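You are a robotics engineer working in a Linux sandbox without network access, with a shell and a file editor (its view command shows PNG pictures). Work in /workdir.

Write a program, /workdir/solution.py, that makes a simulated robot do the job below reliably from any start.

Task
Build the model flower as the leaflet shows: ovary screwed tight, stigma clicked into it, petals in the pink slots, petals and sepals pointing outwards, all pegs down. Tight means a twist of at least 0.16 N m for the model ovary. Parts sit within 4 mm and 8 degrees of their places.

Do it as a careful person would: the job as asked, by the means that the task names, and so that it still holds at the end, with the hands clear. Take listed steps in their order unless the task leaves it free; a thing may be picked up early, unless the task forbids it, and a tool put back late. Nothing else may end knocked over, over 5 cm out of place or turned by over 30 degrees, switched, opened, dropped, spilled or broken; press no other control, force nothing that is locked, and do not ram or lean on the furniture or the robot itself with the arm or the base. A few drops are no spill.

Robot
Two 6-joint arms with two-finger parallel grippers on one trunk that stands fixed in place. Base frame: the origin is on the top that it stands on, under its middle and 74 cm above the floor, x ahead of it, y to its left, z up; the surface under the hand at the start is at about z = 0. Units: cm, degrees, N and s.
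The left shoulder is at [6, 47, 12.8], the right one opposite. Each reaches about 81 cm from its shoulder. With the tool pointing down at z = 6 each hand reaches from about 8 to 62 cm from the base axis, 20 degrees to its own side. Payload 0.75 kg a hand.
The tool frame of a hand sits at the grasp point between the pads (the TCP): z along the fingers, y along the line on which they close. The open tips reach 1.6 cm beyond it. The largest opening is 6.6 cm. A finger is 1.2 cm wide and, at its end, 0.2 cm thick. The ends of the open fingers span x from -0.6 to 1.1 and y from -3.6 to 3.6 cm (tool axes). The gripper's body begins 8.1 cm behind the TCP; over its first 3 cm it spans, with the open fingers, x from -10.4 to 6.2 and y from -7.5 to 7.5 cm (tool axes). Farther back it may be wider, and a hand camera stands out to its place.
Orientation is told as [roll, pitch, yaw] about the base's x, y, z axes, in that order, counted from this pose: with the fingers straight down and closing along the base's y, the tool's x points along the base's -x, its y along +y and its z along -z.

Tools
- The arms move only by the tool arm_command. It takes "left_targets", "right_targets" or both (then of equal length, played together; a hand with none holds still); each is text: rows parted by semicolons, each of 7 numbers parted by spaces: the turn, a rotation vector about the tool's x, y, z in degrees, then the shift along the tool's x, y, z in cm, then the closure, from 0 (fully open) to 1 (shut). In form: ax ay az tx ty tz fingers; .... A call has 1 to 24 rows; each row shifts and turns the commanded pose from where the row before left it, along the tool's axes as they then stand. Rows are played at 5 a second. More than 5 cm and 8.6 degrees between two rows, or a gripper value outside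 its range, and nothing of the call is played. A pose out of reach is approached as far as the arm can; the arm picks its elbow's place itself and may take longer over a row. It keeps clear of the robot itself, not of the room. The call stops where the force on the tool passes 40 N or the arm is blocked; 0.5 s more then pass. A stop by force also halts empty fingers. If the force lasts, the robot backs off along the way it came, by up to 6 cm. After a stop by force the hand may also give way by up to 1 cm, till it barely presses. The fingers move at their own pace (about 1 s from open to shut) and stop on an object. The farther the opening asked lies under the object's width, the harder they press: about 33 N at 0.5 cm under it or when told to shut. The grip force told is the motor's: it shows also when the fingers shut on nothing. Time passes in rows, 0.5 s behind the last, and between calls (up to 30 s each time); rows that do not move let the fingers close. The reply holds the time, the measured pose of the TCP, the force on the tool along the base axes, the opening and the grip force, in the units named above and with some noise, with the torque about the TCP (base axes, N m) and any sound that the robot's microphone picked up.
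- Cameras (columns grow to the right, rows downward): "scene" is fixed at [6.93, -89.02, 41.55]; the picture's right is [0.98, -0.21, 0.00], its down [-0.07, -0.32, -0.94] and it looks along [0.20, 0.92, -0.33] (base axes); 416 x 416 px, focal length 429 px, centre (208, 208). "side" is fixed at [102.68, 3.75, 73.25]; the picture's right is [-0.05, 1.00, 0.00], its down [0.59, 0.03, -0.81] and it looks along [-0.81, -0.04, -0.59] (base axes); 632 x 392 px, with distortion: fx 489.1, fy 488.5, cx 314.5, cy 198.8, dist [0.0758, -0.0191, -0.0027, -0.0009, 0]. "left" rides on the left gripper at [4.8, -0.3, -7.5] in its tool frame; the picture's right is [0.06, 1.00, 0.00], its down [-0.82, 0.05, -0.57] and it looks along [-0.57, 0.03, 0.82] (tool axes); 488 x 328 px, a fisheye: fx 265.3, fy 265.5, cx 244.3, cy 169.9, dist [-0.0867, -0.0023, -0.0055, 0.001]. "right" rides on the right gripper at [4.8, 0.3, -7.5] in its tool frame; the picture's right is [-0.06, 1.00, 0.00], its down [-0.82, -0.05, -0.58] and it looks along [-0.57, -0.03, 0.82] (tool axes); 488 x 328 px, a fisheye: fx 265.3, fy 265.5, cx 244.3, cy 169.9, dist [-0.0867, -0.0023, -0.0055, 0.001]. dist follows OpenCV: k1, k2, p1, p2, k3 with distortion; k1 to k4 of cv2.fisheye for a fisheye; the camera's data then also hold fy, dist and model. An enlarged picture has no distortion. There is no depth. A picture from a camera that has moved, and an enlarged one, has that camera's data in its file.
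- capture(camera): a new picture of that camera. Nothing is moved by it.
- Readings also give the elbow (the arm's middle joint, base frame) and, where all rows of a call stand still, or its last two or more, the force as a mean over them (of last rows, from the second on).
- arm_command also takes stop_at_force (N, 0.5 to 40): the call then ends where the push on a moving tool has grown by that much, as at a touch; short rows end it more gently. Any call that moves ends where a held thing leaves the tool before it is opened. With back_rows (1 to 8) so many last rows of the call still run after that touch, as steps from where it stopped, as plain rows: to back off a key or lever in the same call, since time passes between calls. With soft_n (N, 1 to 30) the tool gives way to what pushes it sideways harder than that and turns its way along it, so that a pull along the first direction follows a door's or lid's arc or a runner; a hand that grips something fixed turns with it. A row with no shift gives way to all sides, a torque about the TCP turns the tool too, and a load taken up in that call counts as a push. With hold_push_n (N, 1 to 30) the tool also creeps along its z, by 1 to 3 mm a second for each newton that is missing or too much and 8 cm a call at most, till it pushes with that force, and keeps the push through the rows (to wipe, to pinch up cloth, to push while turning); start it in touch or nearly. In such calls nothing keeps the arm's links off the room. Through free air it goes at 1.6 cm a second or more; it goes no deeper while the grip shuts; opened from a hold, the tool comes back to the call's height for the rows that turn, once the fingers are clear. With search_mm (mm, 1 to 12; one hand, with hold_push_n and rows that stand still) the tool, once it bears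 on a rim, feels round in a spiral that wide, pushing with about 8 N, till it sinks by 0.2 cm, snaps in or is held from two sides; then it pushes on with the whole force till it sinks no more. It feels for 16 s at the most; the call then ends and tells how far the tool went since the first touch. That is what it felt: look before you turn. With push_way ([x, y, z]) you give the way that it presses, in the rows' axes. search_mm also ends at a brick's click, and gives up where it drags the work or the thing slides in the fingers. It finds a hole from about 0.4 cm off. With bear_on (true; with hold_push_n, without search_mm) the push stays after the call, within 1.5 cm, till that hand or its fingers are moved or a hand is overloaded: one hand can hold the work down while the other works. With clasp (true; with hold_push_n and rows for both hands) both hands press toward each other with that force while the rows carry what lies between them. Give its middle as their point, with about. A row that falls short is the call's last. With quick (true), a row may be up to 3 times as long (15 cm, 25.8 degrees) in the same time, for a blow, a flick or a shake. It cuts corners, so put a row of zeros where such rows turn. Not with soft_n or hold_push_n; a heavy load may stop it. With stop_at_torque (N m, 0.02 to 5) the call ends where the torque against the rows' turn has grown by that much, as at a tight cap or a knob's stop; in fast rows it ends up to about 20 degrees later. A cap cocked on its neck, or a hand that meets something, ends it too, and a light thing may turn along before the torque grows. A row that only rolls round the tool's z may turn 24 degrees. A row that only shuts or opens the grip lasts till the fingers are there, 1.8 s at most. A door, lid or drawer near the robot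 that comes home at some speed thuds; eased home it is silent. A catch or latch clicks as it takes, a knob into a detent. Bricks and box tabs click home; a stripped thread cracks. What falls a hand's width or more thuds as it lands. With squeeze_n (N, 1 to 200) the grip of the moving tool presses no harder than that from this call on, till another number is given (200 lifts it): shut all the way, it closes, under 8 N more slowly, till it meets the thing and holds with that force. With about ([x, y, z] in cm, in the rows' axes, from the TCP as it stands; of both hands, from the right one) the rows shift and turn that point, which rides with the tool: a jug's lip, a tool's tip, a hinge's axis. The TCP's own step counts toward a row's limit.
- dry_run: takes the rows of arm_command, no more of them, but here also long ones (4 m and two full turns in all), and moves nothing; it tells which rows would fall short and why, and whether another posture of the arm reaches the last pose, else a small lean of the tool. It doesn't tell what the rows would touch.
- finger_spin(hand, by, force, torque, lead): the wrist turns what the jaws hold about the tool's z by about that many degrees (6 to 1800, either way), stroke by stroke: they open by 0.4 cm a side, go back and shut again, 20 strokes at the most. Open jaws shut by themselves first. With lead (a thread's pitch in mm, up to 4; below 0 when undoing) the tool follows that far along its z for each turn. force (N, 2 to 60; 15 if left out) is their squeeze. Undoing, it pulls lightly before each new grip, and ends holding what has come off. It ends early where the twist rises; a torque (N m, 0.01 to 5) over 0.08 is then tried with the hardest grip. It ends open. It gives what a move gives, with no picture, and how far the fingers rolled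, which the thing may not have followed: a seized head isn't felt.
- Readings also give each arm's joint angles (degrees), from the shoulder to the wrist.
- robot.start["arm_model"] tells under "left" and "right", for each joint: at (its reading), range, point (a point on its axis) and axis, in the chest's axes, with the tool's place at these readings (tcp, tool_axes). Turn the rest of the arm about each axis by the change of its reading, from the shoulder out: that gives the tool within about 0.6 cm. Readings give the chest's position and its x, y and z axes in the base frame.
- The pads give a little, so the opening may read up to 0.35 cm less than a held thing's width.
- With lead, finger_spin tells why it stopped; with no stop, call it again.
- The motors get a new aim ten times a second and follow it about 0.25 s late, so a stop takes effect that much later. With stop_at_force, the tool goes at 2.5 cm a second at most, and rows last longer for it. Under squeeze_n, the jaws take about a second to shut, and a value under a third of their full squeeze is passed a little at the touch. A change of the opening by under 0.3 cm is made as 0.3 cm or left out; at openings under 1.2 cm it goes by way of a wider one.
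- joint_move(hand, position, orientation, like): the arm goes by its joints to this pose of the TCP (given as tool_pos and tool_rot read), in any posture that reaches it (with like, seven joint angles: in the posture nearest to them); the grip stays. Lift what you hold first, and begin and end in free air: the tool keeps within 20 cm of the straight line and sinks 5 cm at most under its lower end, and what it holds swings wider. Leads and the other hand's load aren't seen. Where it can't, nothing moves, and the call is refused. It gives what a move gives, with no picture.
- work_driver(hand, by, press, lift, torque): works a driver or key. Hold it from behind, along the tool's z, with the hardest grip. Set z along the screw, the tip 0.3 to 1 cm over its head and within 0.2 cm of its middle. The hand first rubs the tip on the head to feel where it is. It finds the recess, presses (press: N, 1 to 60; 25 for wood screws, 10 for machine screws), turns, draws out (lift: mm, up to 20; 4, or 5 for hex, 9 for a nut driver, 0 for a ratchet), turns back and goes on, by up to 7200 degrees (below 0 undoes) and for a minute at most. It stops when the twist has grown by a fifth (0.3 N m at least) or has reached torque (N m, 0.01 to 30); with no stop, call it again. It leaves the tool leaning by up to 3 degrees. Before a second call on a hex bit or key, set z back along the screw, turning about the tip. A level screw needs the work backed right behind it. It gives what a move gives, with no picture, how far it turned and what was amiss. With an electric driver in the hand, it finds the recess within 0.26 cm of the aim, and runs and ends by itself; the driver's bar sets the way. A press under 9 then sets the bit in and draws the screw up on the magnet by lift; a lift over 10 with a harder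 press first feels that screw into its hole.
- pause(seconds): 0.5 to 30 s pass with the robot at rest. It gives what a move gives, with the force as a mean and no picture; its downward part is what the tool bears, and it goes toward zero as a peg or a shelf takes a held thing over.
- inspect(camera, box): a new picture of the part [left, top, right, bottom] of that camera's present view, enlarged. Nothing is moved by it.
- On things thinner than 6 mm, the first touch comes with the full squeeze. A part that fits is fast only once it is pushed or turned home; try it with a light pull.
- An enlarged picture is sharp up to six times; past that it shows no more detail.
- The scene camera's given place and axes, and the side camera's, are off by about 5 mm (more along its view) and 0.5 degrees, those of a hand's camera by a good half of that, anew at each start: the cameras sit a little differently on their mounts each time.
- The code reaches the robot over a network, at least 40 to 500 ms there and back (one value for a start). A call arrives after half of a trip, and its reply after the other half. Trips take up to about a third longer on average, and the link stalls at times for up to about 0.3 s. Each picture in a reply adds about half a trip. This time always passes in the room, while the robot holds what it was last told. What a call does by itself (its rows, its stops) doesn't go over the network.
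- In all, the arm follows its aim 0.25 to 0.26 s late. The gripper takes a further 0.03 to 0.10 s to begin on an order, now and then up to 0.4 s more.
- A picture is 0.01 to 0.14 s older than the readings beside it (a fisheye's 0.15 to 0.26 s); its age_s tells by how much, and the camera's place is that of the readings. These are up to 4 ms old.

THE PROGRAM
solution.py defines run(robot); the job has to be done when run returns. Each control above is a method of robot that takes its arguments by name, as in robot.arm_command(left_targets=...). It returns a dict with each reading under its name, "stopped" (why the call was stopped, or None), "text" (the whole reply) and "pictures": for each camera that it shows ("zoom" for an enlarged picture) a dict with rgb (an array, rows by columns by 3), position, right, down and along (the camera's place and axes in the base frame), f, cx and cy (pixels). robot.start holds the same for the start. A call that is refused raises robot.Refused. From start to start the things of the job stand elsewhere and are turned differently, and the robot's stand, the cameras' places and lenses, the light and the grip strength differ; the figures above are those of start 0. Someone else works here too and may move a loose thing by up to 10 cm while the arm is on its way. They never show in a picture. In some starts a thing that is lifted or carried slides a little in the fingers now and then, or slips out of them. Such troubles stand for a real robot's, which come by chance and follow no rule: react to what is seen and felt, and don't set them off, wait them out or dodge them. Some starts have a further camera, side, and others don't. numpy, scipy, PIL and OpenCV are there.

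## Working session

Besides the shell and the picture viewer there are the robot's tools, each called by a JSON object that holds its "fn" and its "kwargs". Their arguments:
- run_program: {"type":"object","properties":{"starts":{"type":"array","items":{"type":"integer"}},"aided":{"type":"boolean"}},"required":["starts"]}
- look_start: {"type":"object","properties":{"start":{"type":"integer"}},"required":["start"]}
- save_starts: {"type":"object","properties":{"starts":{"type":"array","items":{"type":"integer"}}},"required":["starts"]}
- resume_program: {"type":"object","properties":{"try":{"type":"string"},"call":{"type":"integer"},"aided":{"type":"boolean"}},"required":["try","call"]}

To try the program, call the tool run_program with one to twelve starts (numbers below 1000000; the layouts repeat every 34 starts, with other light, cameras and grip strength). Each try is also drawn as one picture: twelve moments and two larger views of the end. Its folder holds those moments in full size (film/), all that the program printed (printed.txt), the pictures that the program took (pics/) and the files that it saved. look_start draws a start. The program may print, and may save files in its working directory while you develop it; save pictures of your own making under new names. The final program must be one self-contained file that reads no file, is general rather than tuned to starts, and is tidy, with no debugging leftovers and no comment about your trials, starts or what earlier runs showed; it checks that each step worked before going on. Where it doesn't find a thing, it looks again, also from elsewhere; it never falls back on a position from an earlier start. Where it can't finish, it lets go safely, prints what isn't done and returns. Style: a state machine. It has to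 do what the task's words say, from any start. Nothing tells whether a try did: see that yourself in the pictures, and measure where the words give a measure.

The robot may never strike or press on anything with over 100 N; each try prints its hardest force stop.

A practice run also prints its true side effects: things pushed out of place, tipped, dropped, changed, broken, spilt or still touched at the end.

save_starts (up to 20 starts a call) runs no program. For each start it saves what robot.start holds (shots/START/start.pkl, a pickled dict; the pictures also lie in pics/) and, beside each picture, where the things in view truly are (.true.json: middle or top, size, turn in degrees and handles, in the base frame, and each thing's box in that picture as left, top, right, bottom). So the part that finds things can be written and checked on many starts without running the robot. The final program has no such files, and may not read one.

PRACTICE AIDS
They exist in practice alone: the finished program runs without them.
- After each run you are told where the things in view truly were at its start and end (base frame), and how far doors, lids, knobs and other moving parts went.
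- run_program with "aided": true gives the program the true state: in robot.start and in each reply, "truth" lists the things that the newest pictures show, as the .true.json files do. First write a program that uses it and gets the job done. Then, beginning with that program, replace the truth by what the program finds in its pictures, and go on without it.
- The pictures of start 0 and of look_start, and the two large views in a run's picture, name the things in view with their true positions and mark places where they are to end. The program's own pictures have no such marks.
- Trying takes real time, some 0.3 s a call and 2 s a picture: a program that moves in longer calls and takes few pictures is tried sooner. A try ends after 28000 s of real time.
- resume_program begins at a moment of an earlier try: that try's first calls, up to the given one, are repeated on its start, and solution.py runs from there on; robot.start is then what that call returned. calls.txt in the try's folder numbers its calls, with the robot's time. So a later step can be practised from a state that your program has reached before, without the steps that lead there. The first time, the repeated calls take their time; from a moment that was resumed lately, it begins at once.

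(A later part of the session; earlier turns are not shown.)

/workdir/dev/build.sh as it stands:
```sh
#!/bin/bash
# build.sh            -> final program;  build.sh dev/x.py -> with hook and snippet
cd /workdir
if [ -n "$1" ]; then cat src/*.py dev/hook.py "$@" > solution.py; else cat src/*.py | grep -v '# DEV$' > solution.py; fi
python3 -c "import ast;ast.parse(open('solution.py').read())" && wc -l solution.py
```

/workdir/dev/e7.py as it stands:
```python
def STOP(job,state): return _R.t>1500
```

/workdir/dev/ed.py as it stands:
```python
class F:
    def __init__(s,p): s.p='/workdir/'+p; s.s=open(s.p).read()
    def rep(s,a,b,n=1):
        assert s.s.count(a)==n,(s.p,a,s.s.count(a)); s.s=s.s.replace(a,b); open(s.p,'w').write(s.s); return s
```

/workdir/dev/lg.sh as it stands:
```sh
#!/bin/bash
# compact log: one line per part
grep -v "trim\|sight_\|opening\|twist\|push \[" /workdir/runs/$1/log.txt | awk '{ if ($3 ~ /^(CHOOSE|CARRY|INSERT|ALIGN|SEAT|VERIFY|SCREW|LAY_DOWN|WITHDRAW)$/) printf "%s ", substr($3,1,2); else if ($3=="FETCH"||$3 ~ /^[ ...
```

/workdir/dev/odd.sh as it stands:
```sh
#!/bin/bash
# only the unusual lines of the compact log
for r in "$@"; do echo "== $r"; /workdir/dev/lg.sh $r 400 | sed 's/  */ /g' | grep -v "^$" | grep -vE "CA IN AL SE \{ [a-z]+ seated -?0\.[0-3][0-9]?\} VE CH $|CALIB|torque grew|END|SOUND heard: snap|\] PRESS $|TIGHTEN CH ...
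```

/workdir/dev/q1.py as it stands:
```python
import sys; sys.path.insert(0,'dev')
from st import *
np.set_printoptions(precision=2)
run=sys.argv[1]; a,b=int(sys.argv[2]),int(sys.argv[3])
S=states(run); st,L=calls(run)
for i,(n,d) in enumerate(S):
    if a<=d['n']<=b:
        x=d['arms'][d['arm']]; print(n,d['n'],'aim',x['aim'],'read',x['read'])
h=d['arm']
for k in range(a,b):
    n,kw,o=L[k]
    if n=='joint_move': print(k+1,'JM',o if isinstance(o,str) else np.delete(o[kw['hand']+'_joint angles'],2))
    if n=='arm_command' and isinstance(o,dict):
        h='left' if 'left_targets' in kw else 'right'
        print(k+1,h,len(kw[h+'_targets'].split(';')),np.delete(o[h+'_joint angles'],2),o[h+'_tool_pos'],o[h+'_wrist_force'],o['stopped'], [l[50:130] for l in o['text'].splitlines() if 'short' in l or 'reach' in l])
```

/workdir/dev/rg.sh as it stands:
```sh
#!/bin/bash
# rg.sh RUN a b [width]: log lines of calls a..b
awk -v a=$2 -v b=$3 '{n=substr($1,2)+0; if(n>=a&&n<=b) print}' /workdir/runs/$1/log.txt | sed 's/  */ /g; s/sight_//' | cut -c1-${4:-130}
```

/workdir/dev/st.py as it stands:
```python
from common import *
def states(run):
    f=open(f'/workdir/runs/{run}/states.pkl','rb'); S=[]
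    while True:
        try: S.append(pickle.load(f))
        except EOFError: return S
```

View /tmp/m.jpg

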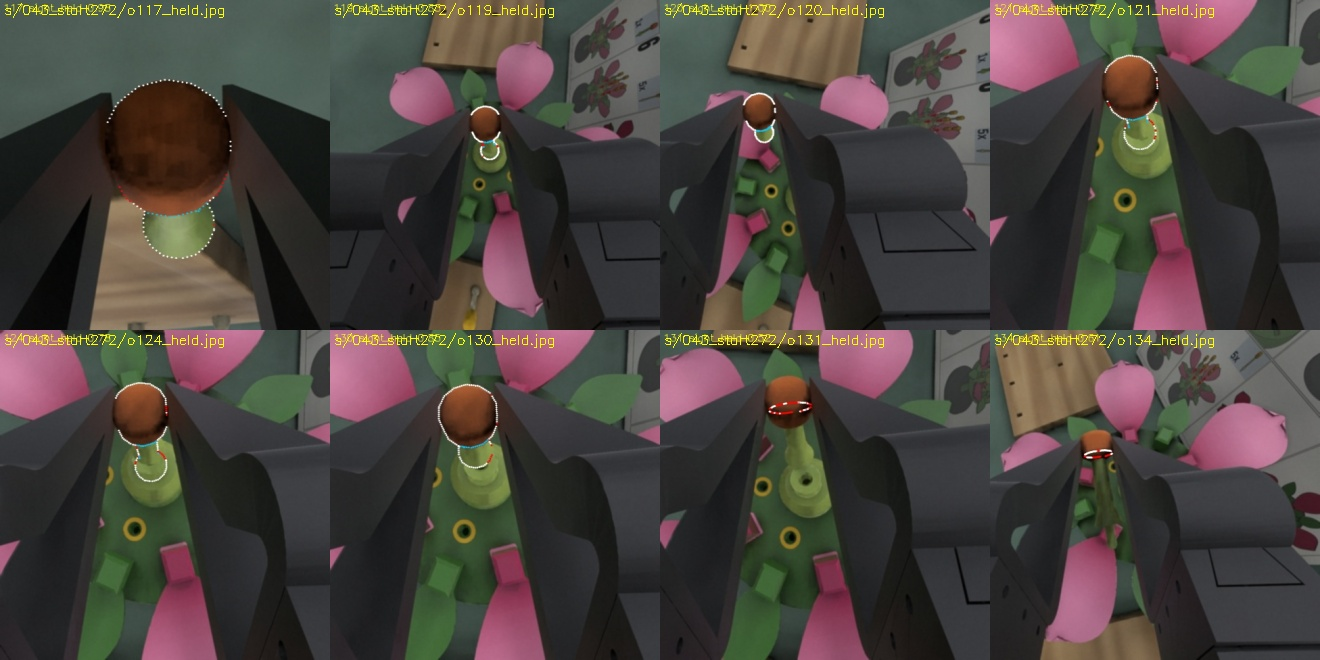

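```bash
cd /workdir && dev/odd.sh 043_start272 043_start275 | cut -c1-170 | head -70
```

```text
== 043_start272
[31 52] SURVEY { cpu 24.16} { missing {} boards 2 leaflet True} CH 
[52 90] FETCH ovary [38.9 16.1 3.9] [ 1. 0. -0.] left 0/60 2.65 CA 
[61 123] SHIFTED [-4.14 0.84 0. ] 1.54 IN IN AL SE { ovary seated 1.35} WI IN AL SE { ovary seated 1.27} WI IN AL SE { ovary seated 1.35} WI IN AL SE { ovary seated 1.33}
[114 188] GIVE_BACK LA CH 
[120 200] FETCH ovary [ 23.7 -11.9 2.1] [1. 0. 0.] left 0/50 2.15 CA IN AL SE { ovary seated 0.4} VE CH SC SC SC SC 
[222 376] FETCH sepal [ 26.2 -36.7 2. ] [-0.1 0.1 1. ] right 0/10 0.22 CA 
[229 389] SHIFTED [-4.43 7.56 0. ] 11.0 IN IN AL SE { sepal seated 0.08} VE CH 
[326 516] FETCH petal [27.3 26.5 2.8] [-0. 0. 1.] left 0/10 0.93 CA IN IN 
[336 532] GIVE_BACK LA CH 
[364 572] FETCH petal [28.1 17.9 2.8] [-0.1 -0. 1. ] left 0/10 0.35 CA 
[371 584] SHIFTED [-1.61 -8.14 0. ] -13.12 IN 
[372 584] GIVE_BACK LA CH 
[378 595] FETCH petal [36.1 39. 1.4] [-0.3 -0.1 0.9] left -180/30 4.52 CA IN 
[388 610] GIVE_BACK LA CH 
[393 618] FETCH petal [17.6 -4.2 0.6] [-0.5 -0. 0.9] right 0/10 0.5 CA IN IN AL SE { petal seated 0.18} VE CH 
[469 725] FETCH stigma [ 13.4 -33. 0.8] [1. 0. 0.] right 0/105 9.38 RELAY CA LA CH 
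[483 752] FETCH stigma [ 16.6 -16.1 1. ] [ 1. 0. -0.] right 0/50 2.38 CA 
[490 763] SHIFTED [-2.39 5.34 0. ] -23.55 IN IN AL WI IN IN AL WI IN IN AL SE { stigma seated -2.28} WI IN 
[562 863] GIVE_BACK LA CH 
[568 876] FETCH stigma [22.5 6.7 1.3] [1. 0. 0.] left 0/50 2.29 CH 
[592 913] PRESS { push 2.0 [ 0.05 -0.1 7.92] 1.14} { push -0.5 [-0.01 -0.16 7.55] 1.14} { push 3.1 [-0. -0.13 7.46] 1.14} { push 4.9 [-0. -0.13 7.46] 1.14} { push 8.6 [ 0
[648 984] FETCH stamen [ 41.7 -36.9 4.8] [0. 0. 1.] right 0/20 2.2 CA 
[655 998] SHIFTED [0.42 4.67 0. ] -18.55 IN IN AL SE { stamen seated -0.16} VE CH 
[725 1091] FETCH stamen [ 41.8 -31.9 4.8] [-0. 0. 1.] right 0/20 0.35 CA 
[732 1103] SHIFTED [-0.56 4.88 0. ] 18.31 IN IN AL SE { stamen seated -0.0} VE CH 
[752 1131] INSPECT { fitted ({'sepal': 5, 'petal': 5, 'stamen': 5, 'ovary': 1, 'stigma': 1}) loose []} CH 
[763 1148] FINISH { the flower is built} { fitted ({'sepal': 5, 'petal': 5, 'stamen': 5, 'ovary': 1, 'stigma': 1}) loose []} 
== 043_start275
[31 54] SURVEY { cpu 25.45} { missing {} boards 2 leaflet True} CH 
[52 95] FETCH ovary [36.1 24.6 3.8] [ 1. 0. -0.] left 0/90 6.87 RELAY CA LA CH 
[66 138] FETCH ovary [11.5 17.9 1.8] [1. 0. 0.] left 0/50 1.86 CA 
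[73 149] SHIFTED [-5.23 -4.94 0. ] 12.26 IN IN AL SE { ovary seated 0.38} VE CH SC SC SC SC 
[153 299] FETCH sepal [ 37.6 -41.4 1.5] [0.3 1. 0. ] right 90/50 5.56 CA IN AL SE { sepal seated 1.2} WI IN AL SE { sepal seated 0.08} VE CH 
[182 345] FETCH sepal [ 6.2 -23.2 0.9] [-0.3 -0. 0.9] right 0/30 0.52 CA 
[189 359] SHIFTED [-2.52 4.03 0. ] -23.57 IN IN AL SE { sepal seated 1.27} WI IN AL SE { sepal seated 1.16} WI IN AL SE { sepal seated 1.35} WI IN IN 
[238 427] GIVE_BACK LA CH 
[285 502] FETCH sepal [ 7.9 14.2 1. ] [-0.3 -0. 0.9] left 0/10 0.4 CH 
[288 511] FETCH sepal [ 7.6 14.3 1. ] [-0.3 -0. 0.9] left 0/10 0.38 CH 
[290 513] FETCH sepal [ 7.6 14.4 0.9] [-0.3 -0. 0.9] left 0/10 0.38 CA IN 
[300 528] SOUND heard: thud 
[300 528] STOPPED stopped in row 6 (left hand): the held thing left the tool; the commanded pose is now the measured one { interrupted: Stopped('stopped in row 6 (left ha
[300 528] RECOVER CA 
[302 531] LOST { lost a sepal} 
[303 532] SURVEY { missing {} boards 2 leaflet True} CH 
[358 620] FETCH petal [40.2 43.6 1.4] [-0.3 0.1 1. ] left 0/10 0.12 CA IN AL SE { petal seated 0.49} VE CH 
[404 677] FETCH petal [24.9 43.2 2.8] [-0. -0. 1.] left 0/10 0.12 CA 
[411 692] SHIFTED [-7.74 4.44 0. ] 6.38 IN IN AL SE { petal seated 0.09} VE CH 
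[428 714] FETCH petal [34.4 33. 2.8] [-0. -0. 1.] left 0/0 0.0 CA IN AL SE { petal seated 1.46} WI IN AL SE { petal seated 0.13} VE CH 
[479 790] FETCH stigma [ 31.4 -26.1 3.7] [ 0. -0. 1.] right 0/20 0.62 CA 
[487 807] SHIFTED [-4.77 -5.38 0. ] -2.28 IN IN AL SE { stigma seated 0.37} VE CH 
[504 830] PRESS { push 0.5 [-0.06 0.03 7.22] 1.06} { push 5.5 [-0.03 -0.05 7.19] 1.06} { push 6.8 [-0.05 -0.02 7.19] 1.06} { push 10.1 [-0.04 -0.04 7.18] 1.06} { push 11.
[546 892] FETCH stamen [ 37.9 -31.2 4.8] [0. 0. 1.] right 0/20 1.62 CA 
[553 907] SHIFTED [1.32 5.25 0. ] 17.1 IN IN AL SE { stamen seated 0.27} VE CH 
[626 1011] FETCH stamen [ 37.9 -21.1 4.8] [0. 0. 1.] right 0/60 11.58 RELAY CA LA CH 
[639 1036] FETCH stamen [ 7.8 -26.6 0.7] [ 1. 0. -0.] left 0/50 4.02 CA 
[649 1054] SHIFTED [-1.62 3.72 0. ] -9.13 IN IN AL SE { stamen seated 0.44} VE CH 
[666 1080] INSPECT { fitted ({'sepal': 5, 'petal': 5, 'stamen': 5, 'ovary': 1, 'stigma': 1}) loose []} CH 
[677 1101] FINISH { the flower is built} { fitted ({'sepal': 5, 'petal': 5, 'stamen': 5, 'ovary': 1, 'stigma': 1}) loose []} 
```

```bash
cd /workdir && dev/lg.sh 043_start272 | grep -n -i -A70 'FETCH ovary' | cut -c1-150 | head -100
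```

```text
4:[52 90] FETCH ovary [38.9 16.1  3.9] [ 1.  0. -0.] left 0/60 2.65  CA 
5-[61 123] SHIFTED [-4.14  0.84  0.  ] 1.54 IN IN AL SE {  ovary seated 1.35} WI IN AL SE {  ovary seated 1.27} WI IN AL SE {  ovary seated 1.35} WI I
6-[114 188] GIVE_BACK LA CH 
7:[120 200] FETCH ovary [ 23.7 -11.9   2.1] [1. 0. 0.] left 0/50 2.15  CA IN AL SE {  ovary seated 0.4} VE CH SC SC SC SC 
8-[170 302] STOPPED stopped in row 8 (right hand): the torque grew by the amount asked; the commanded pose is now the measured one 
9-[170 302] TIGHTEN CH 
10-[180 316] FETCH sepal [ 26.2 -21.7   1.9] [-0.1  0.1  1. ] right 0/20 0.31  CA IN AL SE {  sepal seated 0.09} VE CH 
11-[200 345] FETCH sepal [ 26.2 -26.7   2. ] [-0.1 -0.1  1. ] right 0/10 0.24  CA IN AL SE {  sepal seated 0.11} VE CH 
12-[222 376] FETCH sepal [ 26.2 -36.7   2. ] [-0.1  0.1  1. ] right 0/10 0.22  CA 
13-[229 389] SHIFTED [-4.43  7.56  0.  ] 11.0 IN IN AL SE {  sepal seated 0.08} VE CH 
14-[247 412] FETCH sepal [ 26.2 -41.8   2. ] [-0.   0.1  1. ] right 0/0 0.01  CA IN AL SE {  sepal seated 0.05} VE CH 
15-[267 441] FETCH sepal [ 23.2 -32.    1.9] [-0.   0.1  1. ] right 0/10 0.46  CA IN AL SE {  sepal seated 0.11} VE CH 
16-[289 470] FETCH petal [23.6 39.6  1.5] [-0.3  0.   1. ] left 0/30 3.89  CA IN AL SE {  petal seated 0.12} VE CH 
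17-[326 516] FETCH petal [27.3 26.5  2.8] [-0.  0.  1.] left 0/10 0.93  CA IN IN 
18-[336 532] GIVE_BACK LA CH 
19-[342 543] FETCH petal [38.3 27.5  2.8] [-0.1 -0.   1. ] left 0/10 0.9  CA IN AL SE {  petal seated 0.1} VE CH 
20-[364 572] FETCH petal [28.1 17.9  2.8] [-0.1 -0.   1. ] left 0/10 0.35  CA 
21-[371 584] SHIFTED [-1.61 -8.14  0.  ] -13.12 IN 
22-[372 584] GIVE_BACK LA CH 
23-[378 595] FETCH petal [36.1 39.   1.4] [-0.3 -0.1  0.9] left -180/30 4.52  CA IN 
24-[388 610] GIVE_BACK LA CH 
25-[393 618] FETCH petal [17.6 -4.2  0.6] [-0.5 -0.   0.9] right 0/10 0.5  CA IN IN AL SE {  petal seated 0.18} VE CH 
26-[426 661] FETCH petal [13.4  6.   0.5] [-0.5 -0.   0.9] right -180/10 0.99  CA IN AL SE {  petal seated 0.07} VE CH 
27-[448 694] FETCH petal [36.1 39.1  1.4] [-0.3 -0.1  0.9] left 0/10 0.96  CA IN AL SE {  petal seated 0.33} VE CH 
28-[469 725] FETCH stigma [ 13.4 -33.    0.8] [1. 0. 0.] right 0/105 9.38 RELAY CA LA CH 
29-[483 752] FETCH stigma [ 16.6 -16.1   1. ] [ 1.  0. -0.] right 0/50 2.38  CA 
30-[490 763] SHIFTED [-2.39  5.34  0.  ] -23.55 IN IN AL WI IN IN AL WI IN IN AL SE {  stigma seated -2.28} WI IN 
31-[562 863] GIVE_BACK LA CH 
32-[568 876] FETCH stigma [22.5  6.7  1.3] [1. 0. 0.] left 0/50 2.29  CH 
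33-[571 882] FETCH stigma [22.4  9.2  0.8] [1. 0. 0.] left 0/50 4.99  CA IN AL SE {  stigma seated 0.16} VE CH 
34-[592 913] PRESS {  push 2.0 [ 0.05 -0.1 7.92] 1.14} {  push -0.5 [-0.01 -0.16 7.55] 1.14} {  push 3.1 [-0. -0.13 7.46] 1.14} {  push 4.9 [-0. -0.13
35-[609 937] SOUND heard: snap {  push 13.1 [-0.01 -0.09 7.35] 1.14} CH 
36-[612 942] FETCH stamen [ 41.7 -21.8   4.8] [-0.  0.  1.] right 0/0 0.04  CA IN AL SE {  stamen seated 0.06} VE CH 
37-[648 984] FETCH stamen [ 41.7 -36.9   4.8] [0. 0. 1.] right 0/20 2.2  CA 
38-[655 998] SHIFTED [0.42 4.67 0.  ] -18.55 IN IN AL SE {  stamen seated -0.16} VE CH 
39-[671 1020] FETCH stamen [ 41.7 -26.9   4.8] [-0. -0.  1.] right 0/20 1.21  CA IN AL SE {  stamen seated -0.03} VE CH 
40-[701 1057] FETCH stamen [ 41.7 -41.9   4.8] [0. 0. 1.] right 0/20 2.19  CA IN AL SE {  stamen seated 0.06} VE CH 
41-[725 1091] FETCH stamen [ 41.8 -31.9   4.8] [-0.  0.  1.] right 0/20 0.35  CA 
42-[732 1103] SHIFTED [-0.56  4.88  0.  ] 18.31 IN IN AL SE {  stamen seated -0.0} VE CH 
43-[752 1131] INSPECT {  fitted Counter({'sepal': 5, 'petal': 5, 'stamen': 5, 'ovary': 1, 'stigma': 1}) loose []} CH 
44-[763 1148] FINISH {  the flower is built} {  fitted Counter({'sepal': 5, 'petal': 5, 'stamen': 5, 'ovary': 1, 'stigma': 1}) loose []} 
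45-[764 1154] END 
```

```bash
cd /workdir && dev/rg.sh 043_start275 285 304 | cut -c1-200; python3 dev/q1.py 043_start275 294 302 | cut -c1-220; dev/rg.sh 043_start272 326 392 | cut -c1-170
```

```text
[285 502] stand True pic 74 q 0.97 t 0.96 seen 0.70 n1 [ 0.03 0.01 0.01 0.1 -0.03 0.13]
[285 502] fitted sepal True pic 74 q 0.91 t 0.91 seen 0.81 n1 [-0.01 -0.02 0.22 0.03 2.77 -0.1 ]
[285 502] CHOOSE
[285 502] FETCH sepal [ 7.9 14.2 1. ] [-0.3 -0. 0.9] left 0/10 0.4 
[288 511] part pic 75 q 0.81 t 0.81 seen 1.00 n1 [ 0.26 0.13 0.01 0.96 -2.67 1.21]
[288 511] opening 4.58
[288 511] CHOOSE
[288 511] FETCH sepal [ 7.6 14.3 1. ] [-0.3 -0. 0.9] left 0/10 0.38 
[290 513] part pic 76 q 1.00 t 1.00 seen 1.00 n10 [ 0.03 -0. -0.1 0.54 0.62 -1.06]
[290 513] opening 4.58
[290 513] CHOOSE
[290 513] FETCH sepal [ 7.6 14.4 0.9] [-0.3 -0. 0.9] left 0/10 0.38 
[292 516] part pic 77 q 0.99 t 0.99 seen 1.00 n1 [ 0.02 -0.03 0.02 0.05 0.06 -0.02]
[294 519] trim 0 True [ 0.1 0.07 -0.07 0.02 -0.29 0.03] -> [ 0.1 0.07 -0.07 0.02 -0.29 0.03]
[296 522] trim 1 True [-0.22 0.03 -0.08 -0.1 0.25 -0.28] -> [ 0.03 0.05 -0.06 0.06 -0.42 0. ]
[298 525] opening 1.3
[298 525] CARRY
[299 525] held True pic 78 q 1.00 t 1.00 seen 0.61 n1 [ 0.03 0.02 -0.02 -1.49 -0.31 -0.06]
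[299 525] INSERT
[300 528] SOUND heard: thud
[300 528] STOPPED stopped in row 6 (left hand): the held thing left the tool; the commanded pose is now the measured one
[300 528] interrupted: Stopped('stopped in row 6 (left hand): the held thing left the tool; the commanded pose is now the measured
[300 528] 
[300 528] RECOVER
[302 531] CARRY
[302 531] LOST
[302 531] lost a sepal
[303 532] SURVEY
carry 298 aim [  88.72   -0.19  121.33   -3.61   50.56 -149.69] read [  88.59    1.03  122.12   -3.49   50.63 -149.57]
insert 299 aim [  88.72   -0.19  121.33   -3.61   50.56 -149.69] read [  88.59    1.03  122.12   -3.49   50.63 -149.57]
recover 300 aim [  85.11   -5.91  100.06   -3.15   78.83 -117.84] read [  84.98   -5.43  100.63   -3.13   78.94 -118.06]
carry 302 aim [  84.98  -12.02  100.01   -3.08   78.83 -117.96] read [  84.83  -11.69  100.6    -3.14   78.91 -118.19]
lost 302 aim [  84.98  -12.02  100.01   -3.08   78.83 -117.96] read [  84.83  -11.69  100.6    -3.14   78.91 -118.19]
295 left 5 [  88.6    4.2  124.9   -5.6   44.8 -147.7] [8.17, 13.44, 3.56] [0.1, -1.0, 1.4] None []
296 left 1 [  88.6    4.2  124.9   -4.6   44.6 -148.6] [7.93, 13.43, 3.55] [-0.3, 1.6, 0.3] None []
297 left 1 [  88.6    4.2  124.9   -4.4   44.6 -148.8] [7.88, 13.42, 3.55] [-0.7, 1.9, -0.6] None []
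298 left 6 [  88.6    1.   122.1   -3.5   50.6 -149.6] [7.76, 13.25, 6.46] [0.5, -0.2, -3.0] None []
300 left 24 [  85.    -5.4  100.6   -3.2   79.  -118.1] [10.12, 12.23, 20.68] [0.6, 1.7, 0.0] stopped in row 6 (left hand): the held thing left the tool; the commanded pose is now the measured one []
301 left 6 [  84.9  -11.7  100.6   -3.1   78.9 -118.2] [10.08, 13.28, 24.46] [0.4, -1.9, 0.3] None []
302 JM [  84.9  -11.7  100.6   -3.2   78.9 -118.2]
[326 516] stand True pic 84 q 0.84 t 0.84 seen 0.58 n1 [-0.03 -0.04 -0.03 0.15 0.13 -0.07]
[326 516] fitted petal True pic 84 q 0.91 t 0.91 seen 0.41 n1 [-0.05 -0.01 0.14 -0.41 2.64 0.11]
[326 516] CHOOSE
[326 516] FETCH petal [27.3 26.5 2.8] [-0. 0. 1.] left 0/10 0.93 
[328 520] part pic 85 q 0.99 t 0.99 seen 1.00 n1 [-0.03 0.03 0. -0.91 0.97 -0.06]
[330 523] trim 0 True [ 0.11 0.04 0.2 0.16 -0.12 0.33] -> [ 0.11 0.04 0.2 0.16 -0.12 0.33]
[331 525] trim 0 True [ 0.07 0.06 0.08 0.23 -0.11 -0.01] -> [ 0.07 0.06 0.08 0.23 -0.11 -0.01]
[333 528] opening 0.99
[333 528] CARRY
[334 528] held True pic 86 q 0.91 t 0.91 seen 0.33 n1 [-0.09 0.01 0.01 -0.07 -2.22 -0.3 ]
[334 528] INSERT
[336 532] held True pic 87 q 0.94 t 0.94 seen 0.34 n3 [-0.03 0.01 -0.01 0.2 11.47 0.15]
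[336 532] stand True pic 87 q 0.95 t 0.95 seen 0.66 n1 [-0.01 0.04 0.02 -0.07 -0.3 0.08]
[336 532] INSERT
[336 532] GIVE_BACK
[336 532] LAY_DOWN
[340 540] trim 2 False [ 0.03 0.02 -0.53 0.26 0.02 -0.06] -> [ 0.14 -0.02 -0.16 0.29 1.4 -0.32]
[342 543] CHOOSE
[342 543] FETCH petal [38.3 27.5 2.8] [-0.1 -0. 1. ] left 0/10 0.9 
[344 546] part pic 88 q 0.92 t 0.92 seen 1.00 n1 [-0.03 -0.04 0.02 -0.44 0.05 0.65]
[346 549] trim 0 True [ 0.05 0.07 0.02 -0.02 -0.24 -0.1 ] -> [ 0.05 0.07 0.02 -0.02 -0.24 -0.1 ]
[347 551] trim 0 True [ 0.06 -0.07 0.07 0.04 -0.22 0.16] -> [ 0.06 -0.07 0.07 0.04 -0.22 0.16]
[349 555] opening 0.99
[349 555] CARRY
[350 555] held True pic 89 q 0.97 t 0.97 seen 0.36 n1 [ 0.02 0.01 0. 0.33 -0.39 -0.14]
[350 555] INSERT
[352 558] held True pic 90 q 1.00 t 1.00 seen 0.32 n1 [-0.01 0.01 0.02 0.12 -0.29 -0.04]
[352 558] stand True pic 90 q 0.96 t 0.96 seen 0.67 n1 [ 0.01 -0.01 0.03 -0.11 -0.07 0.07]
[352 558] ALIGN
[355 561] held True pic 91 q 1.00 t 1.00 seen 0.36 n1 [ 0.01 0. 0.03 -0.08 -0.26 0.09]
[355 561] stand True pic 91 q 0.99 t 0.98 seen 0.39 n1 [-0.02 0.04 -0.06 0.09 -0.18 -0.06]
[358 564] trim 3 True [-0.19 -0.04 -0.74 0.57 0.49 -0.17] -> [-0.01 -0.01 0.1 0.14 -0.23 -0.13]
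[358 564] SEAT
[361 569] petal seated 0.1
[363 572] VERIFY
[364 572] stand True pic 92 q 0.94 t 0.94 seen 0.69 n1 [-0. -0.02 0.01 -0.29 0.07 0.01]
[364 572] fitted petal True pic 92 q 0.95 t 0.95 seen 0.49 n1 [-0.18 -0.01 0.56 0.57 6.08 0.04]
[364 572] CHOOSE
[364 572] FETCH petal [28.1 17.9 2.8] [-0.1 -0. 1. ] left 0/10 0.35 
[366 576] part pic 93 q 0.99 t 0.99 seen 1.00 n1 [-0.03 0.01 0.03 -0.31 0.08 0.18]
[368 579] trim 0 True [ 0.01 -0.01 0.08 -0.1 -0.08 -0.08] -> [ 0.01 -0.01 0.08 -0.1 -0.08 -0.08]
[369 581] trim 0 True [-0.1 0. 0.05 -0.11 -0.16 -0.1 ] -> [-0.1 0. 0.05 -0.11 -0.16 -0.1 ]
[371 584] opening 0.99
[371 584] CARRY
[371 584] SHIFTED [-1.61 -8.14 0. ] -13.12
[372 584] held True pic 94 q 0.92 t 0.92 seen 0.36 n1 [ 0.01 0.01 -0. -0.01 -0.56 0.01]
[372 584] INSERT
[372 584] GIVE_BACK
[372 584] LAY_DOWN
[376 592] trim 2 False [ 0.06 0.01 -0.29 -0.06 -0.01 0.08] -> [-0.02 -0. -0.27 -0.73 1.4 -0.12]
[378 595] CHOOSE
[378 595] FETCH petal [36.1 39. 1.4] [-0.3 -0.1 0.9] left -180/30 4.52 
[380 599] part pic 95 q 0.80 t 0.80 seen 1.00 n1 [-0.01 -0.02 -0.09 -0.06 0.44 -0.51]
[382 603] trim 0 True [ 0. 0.17 0.15 0.29 -0.24 -0.01] -> [ 0. 0.17 0.15 0.29 -0.24 -0.01]
[385 607] trim 2 True [-0.04 0.17 0.02 0.27 -0.13 -0.07] -> [-0.01 0.06 0.11 0.58 -0.25 -0.32]
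[387 610] opening 0.99
[387 610] CARRY
[388 610] held True pic 96 q 0.82 t 0.82 seen 0.25 n1 [ 0.13 0. -0.1 0.31 0.98 -0.14]
[388 610] INSERT
[388 610] GIVE_BACK
[388 610] LAY_DOWN
[391 615] trim 1 True [-0.07 -0.02 -0.25 -0.06 0.27 -0.05] -> [-0.03 -0.01 -0.1 0.3 -0.47 0.37]
```

```bash
cd /workdir && dev/build.sh dev/e7.py
```

```text
2304 solution.py
```

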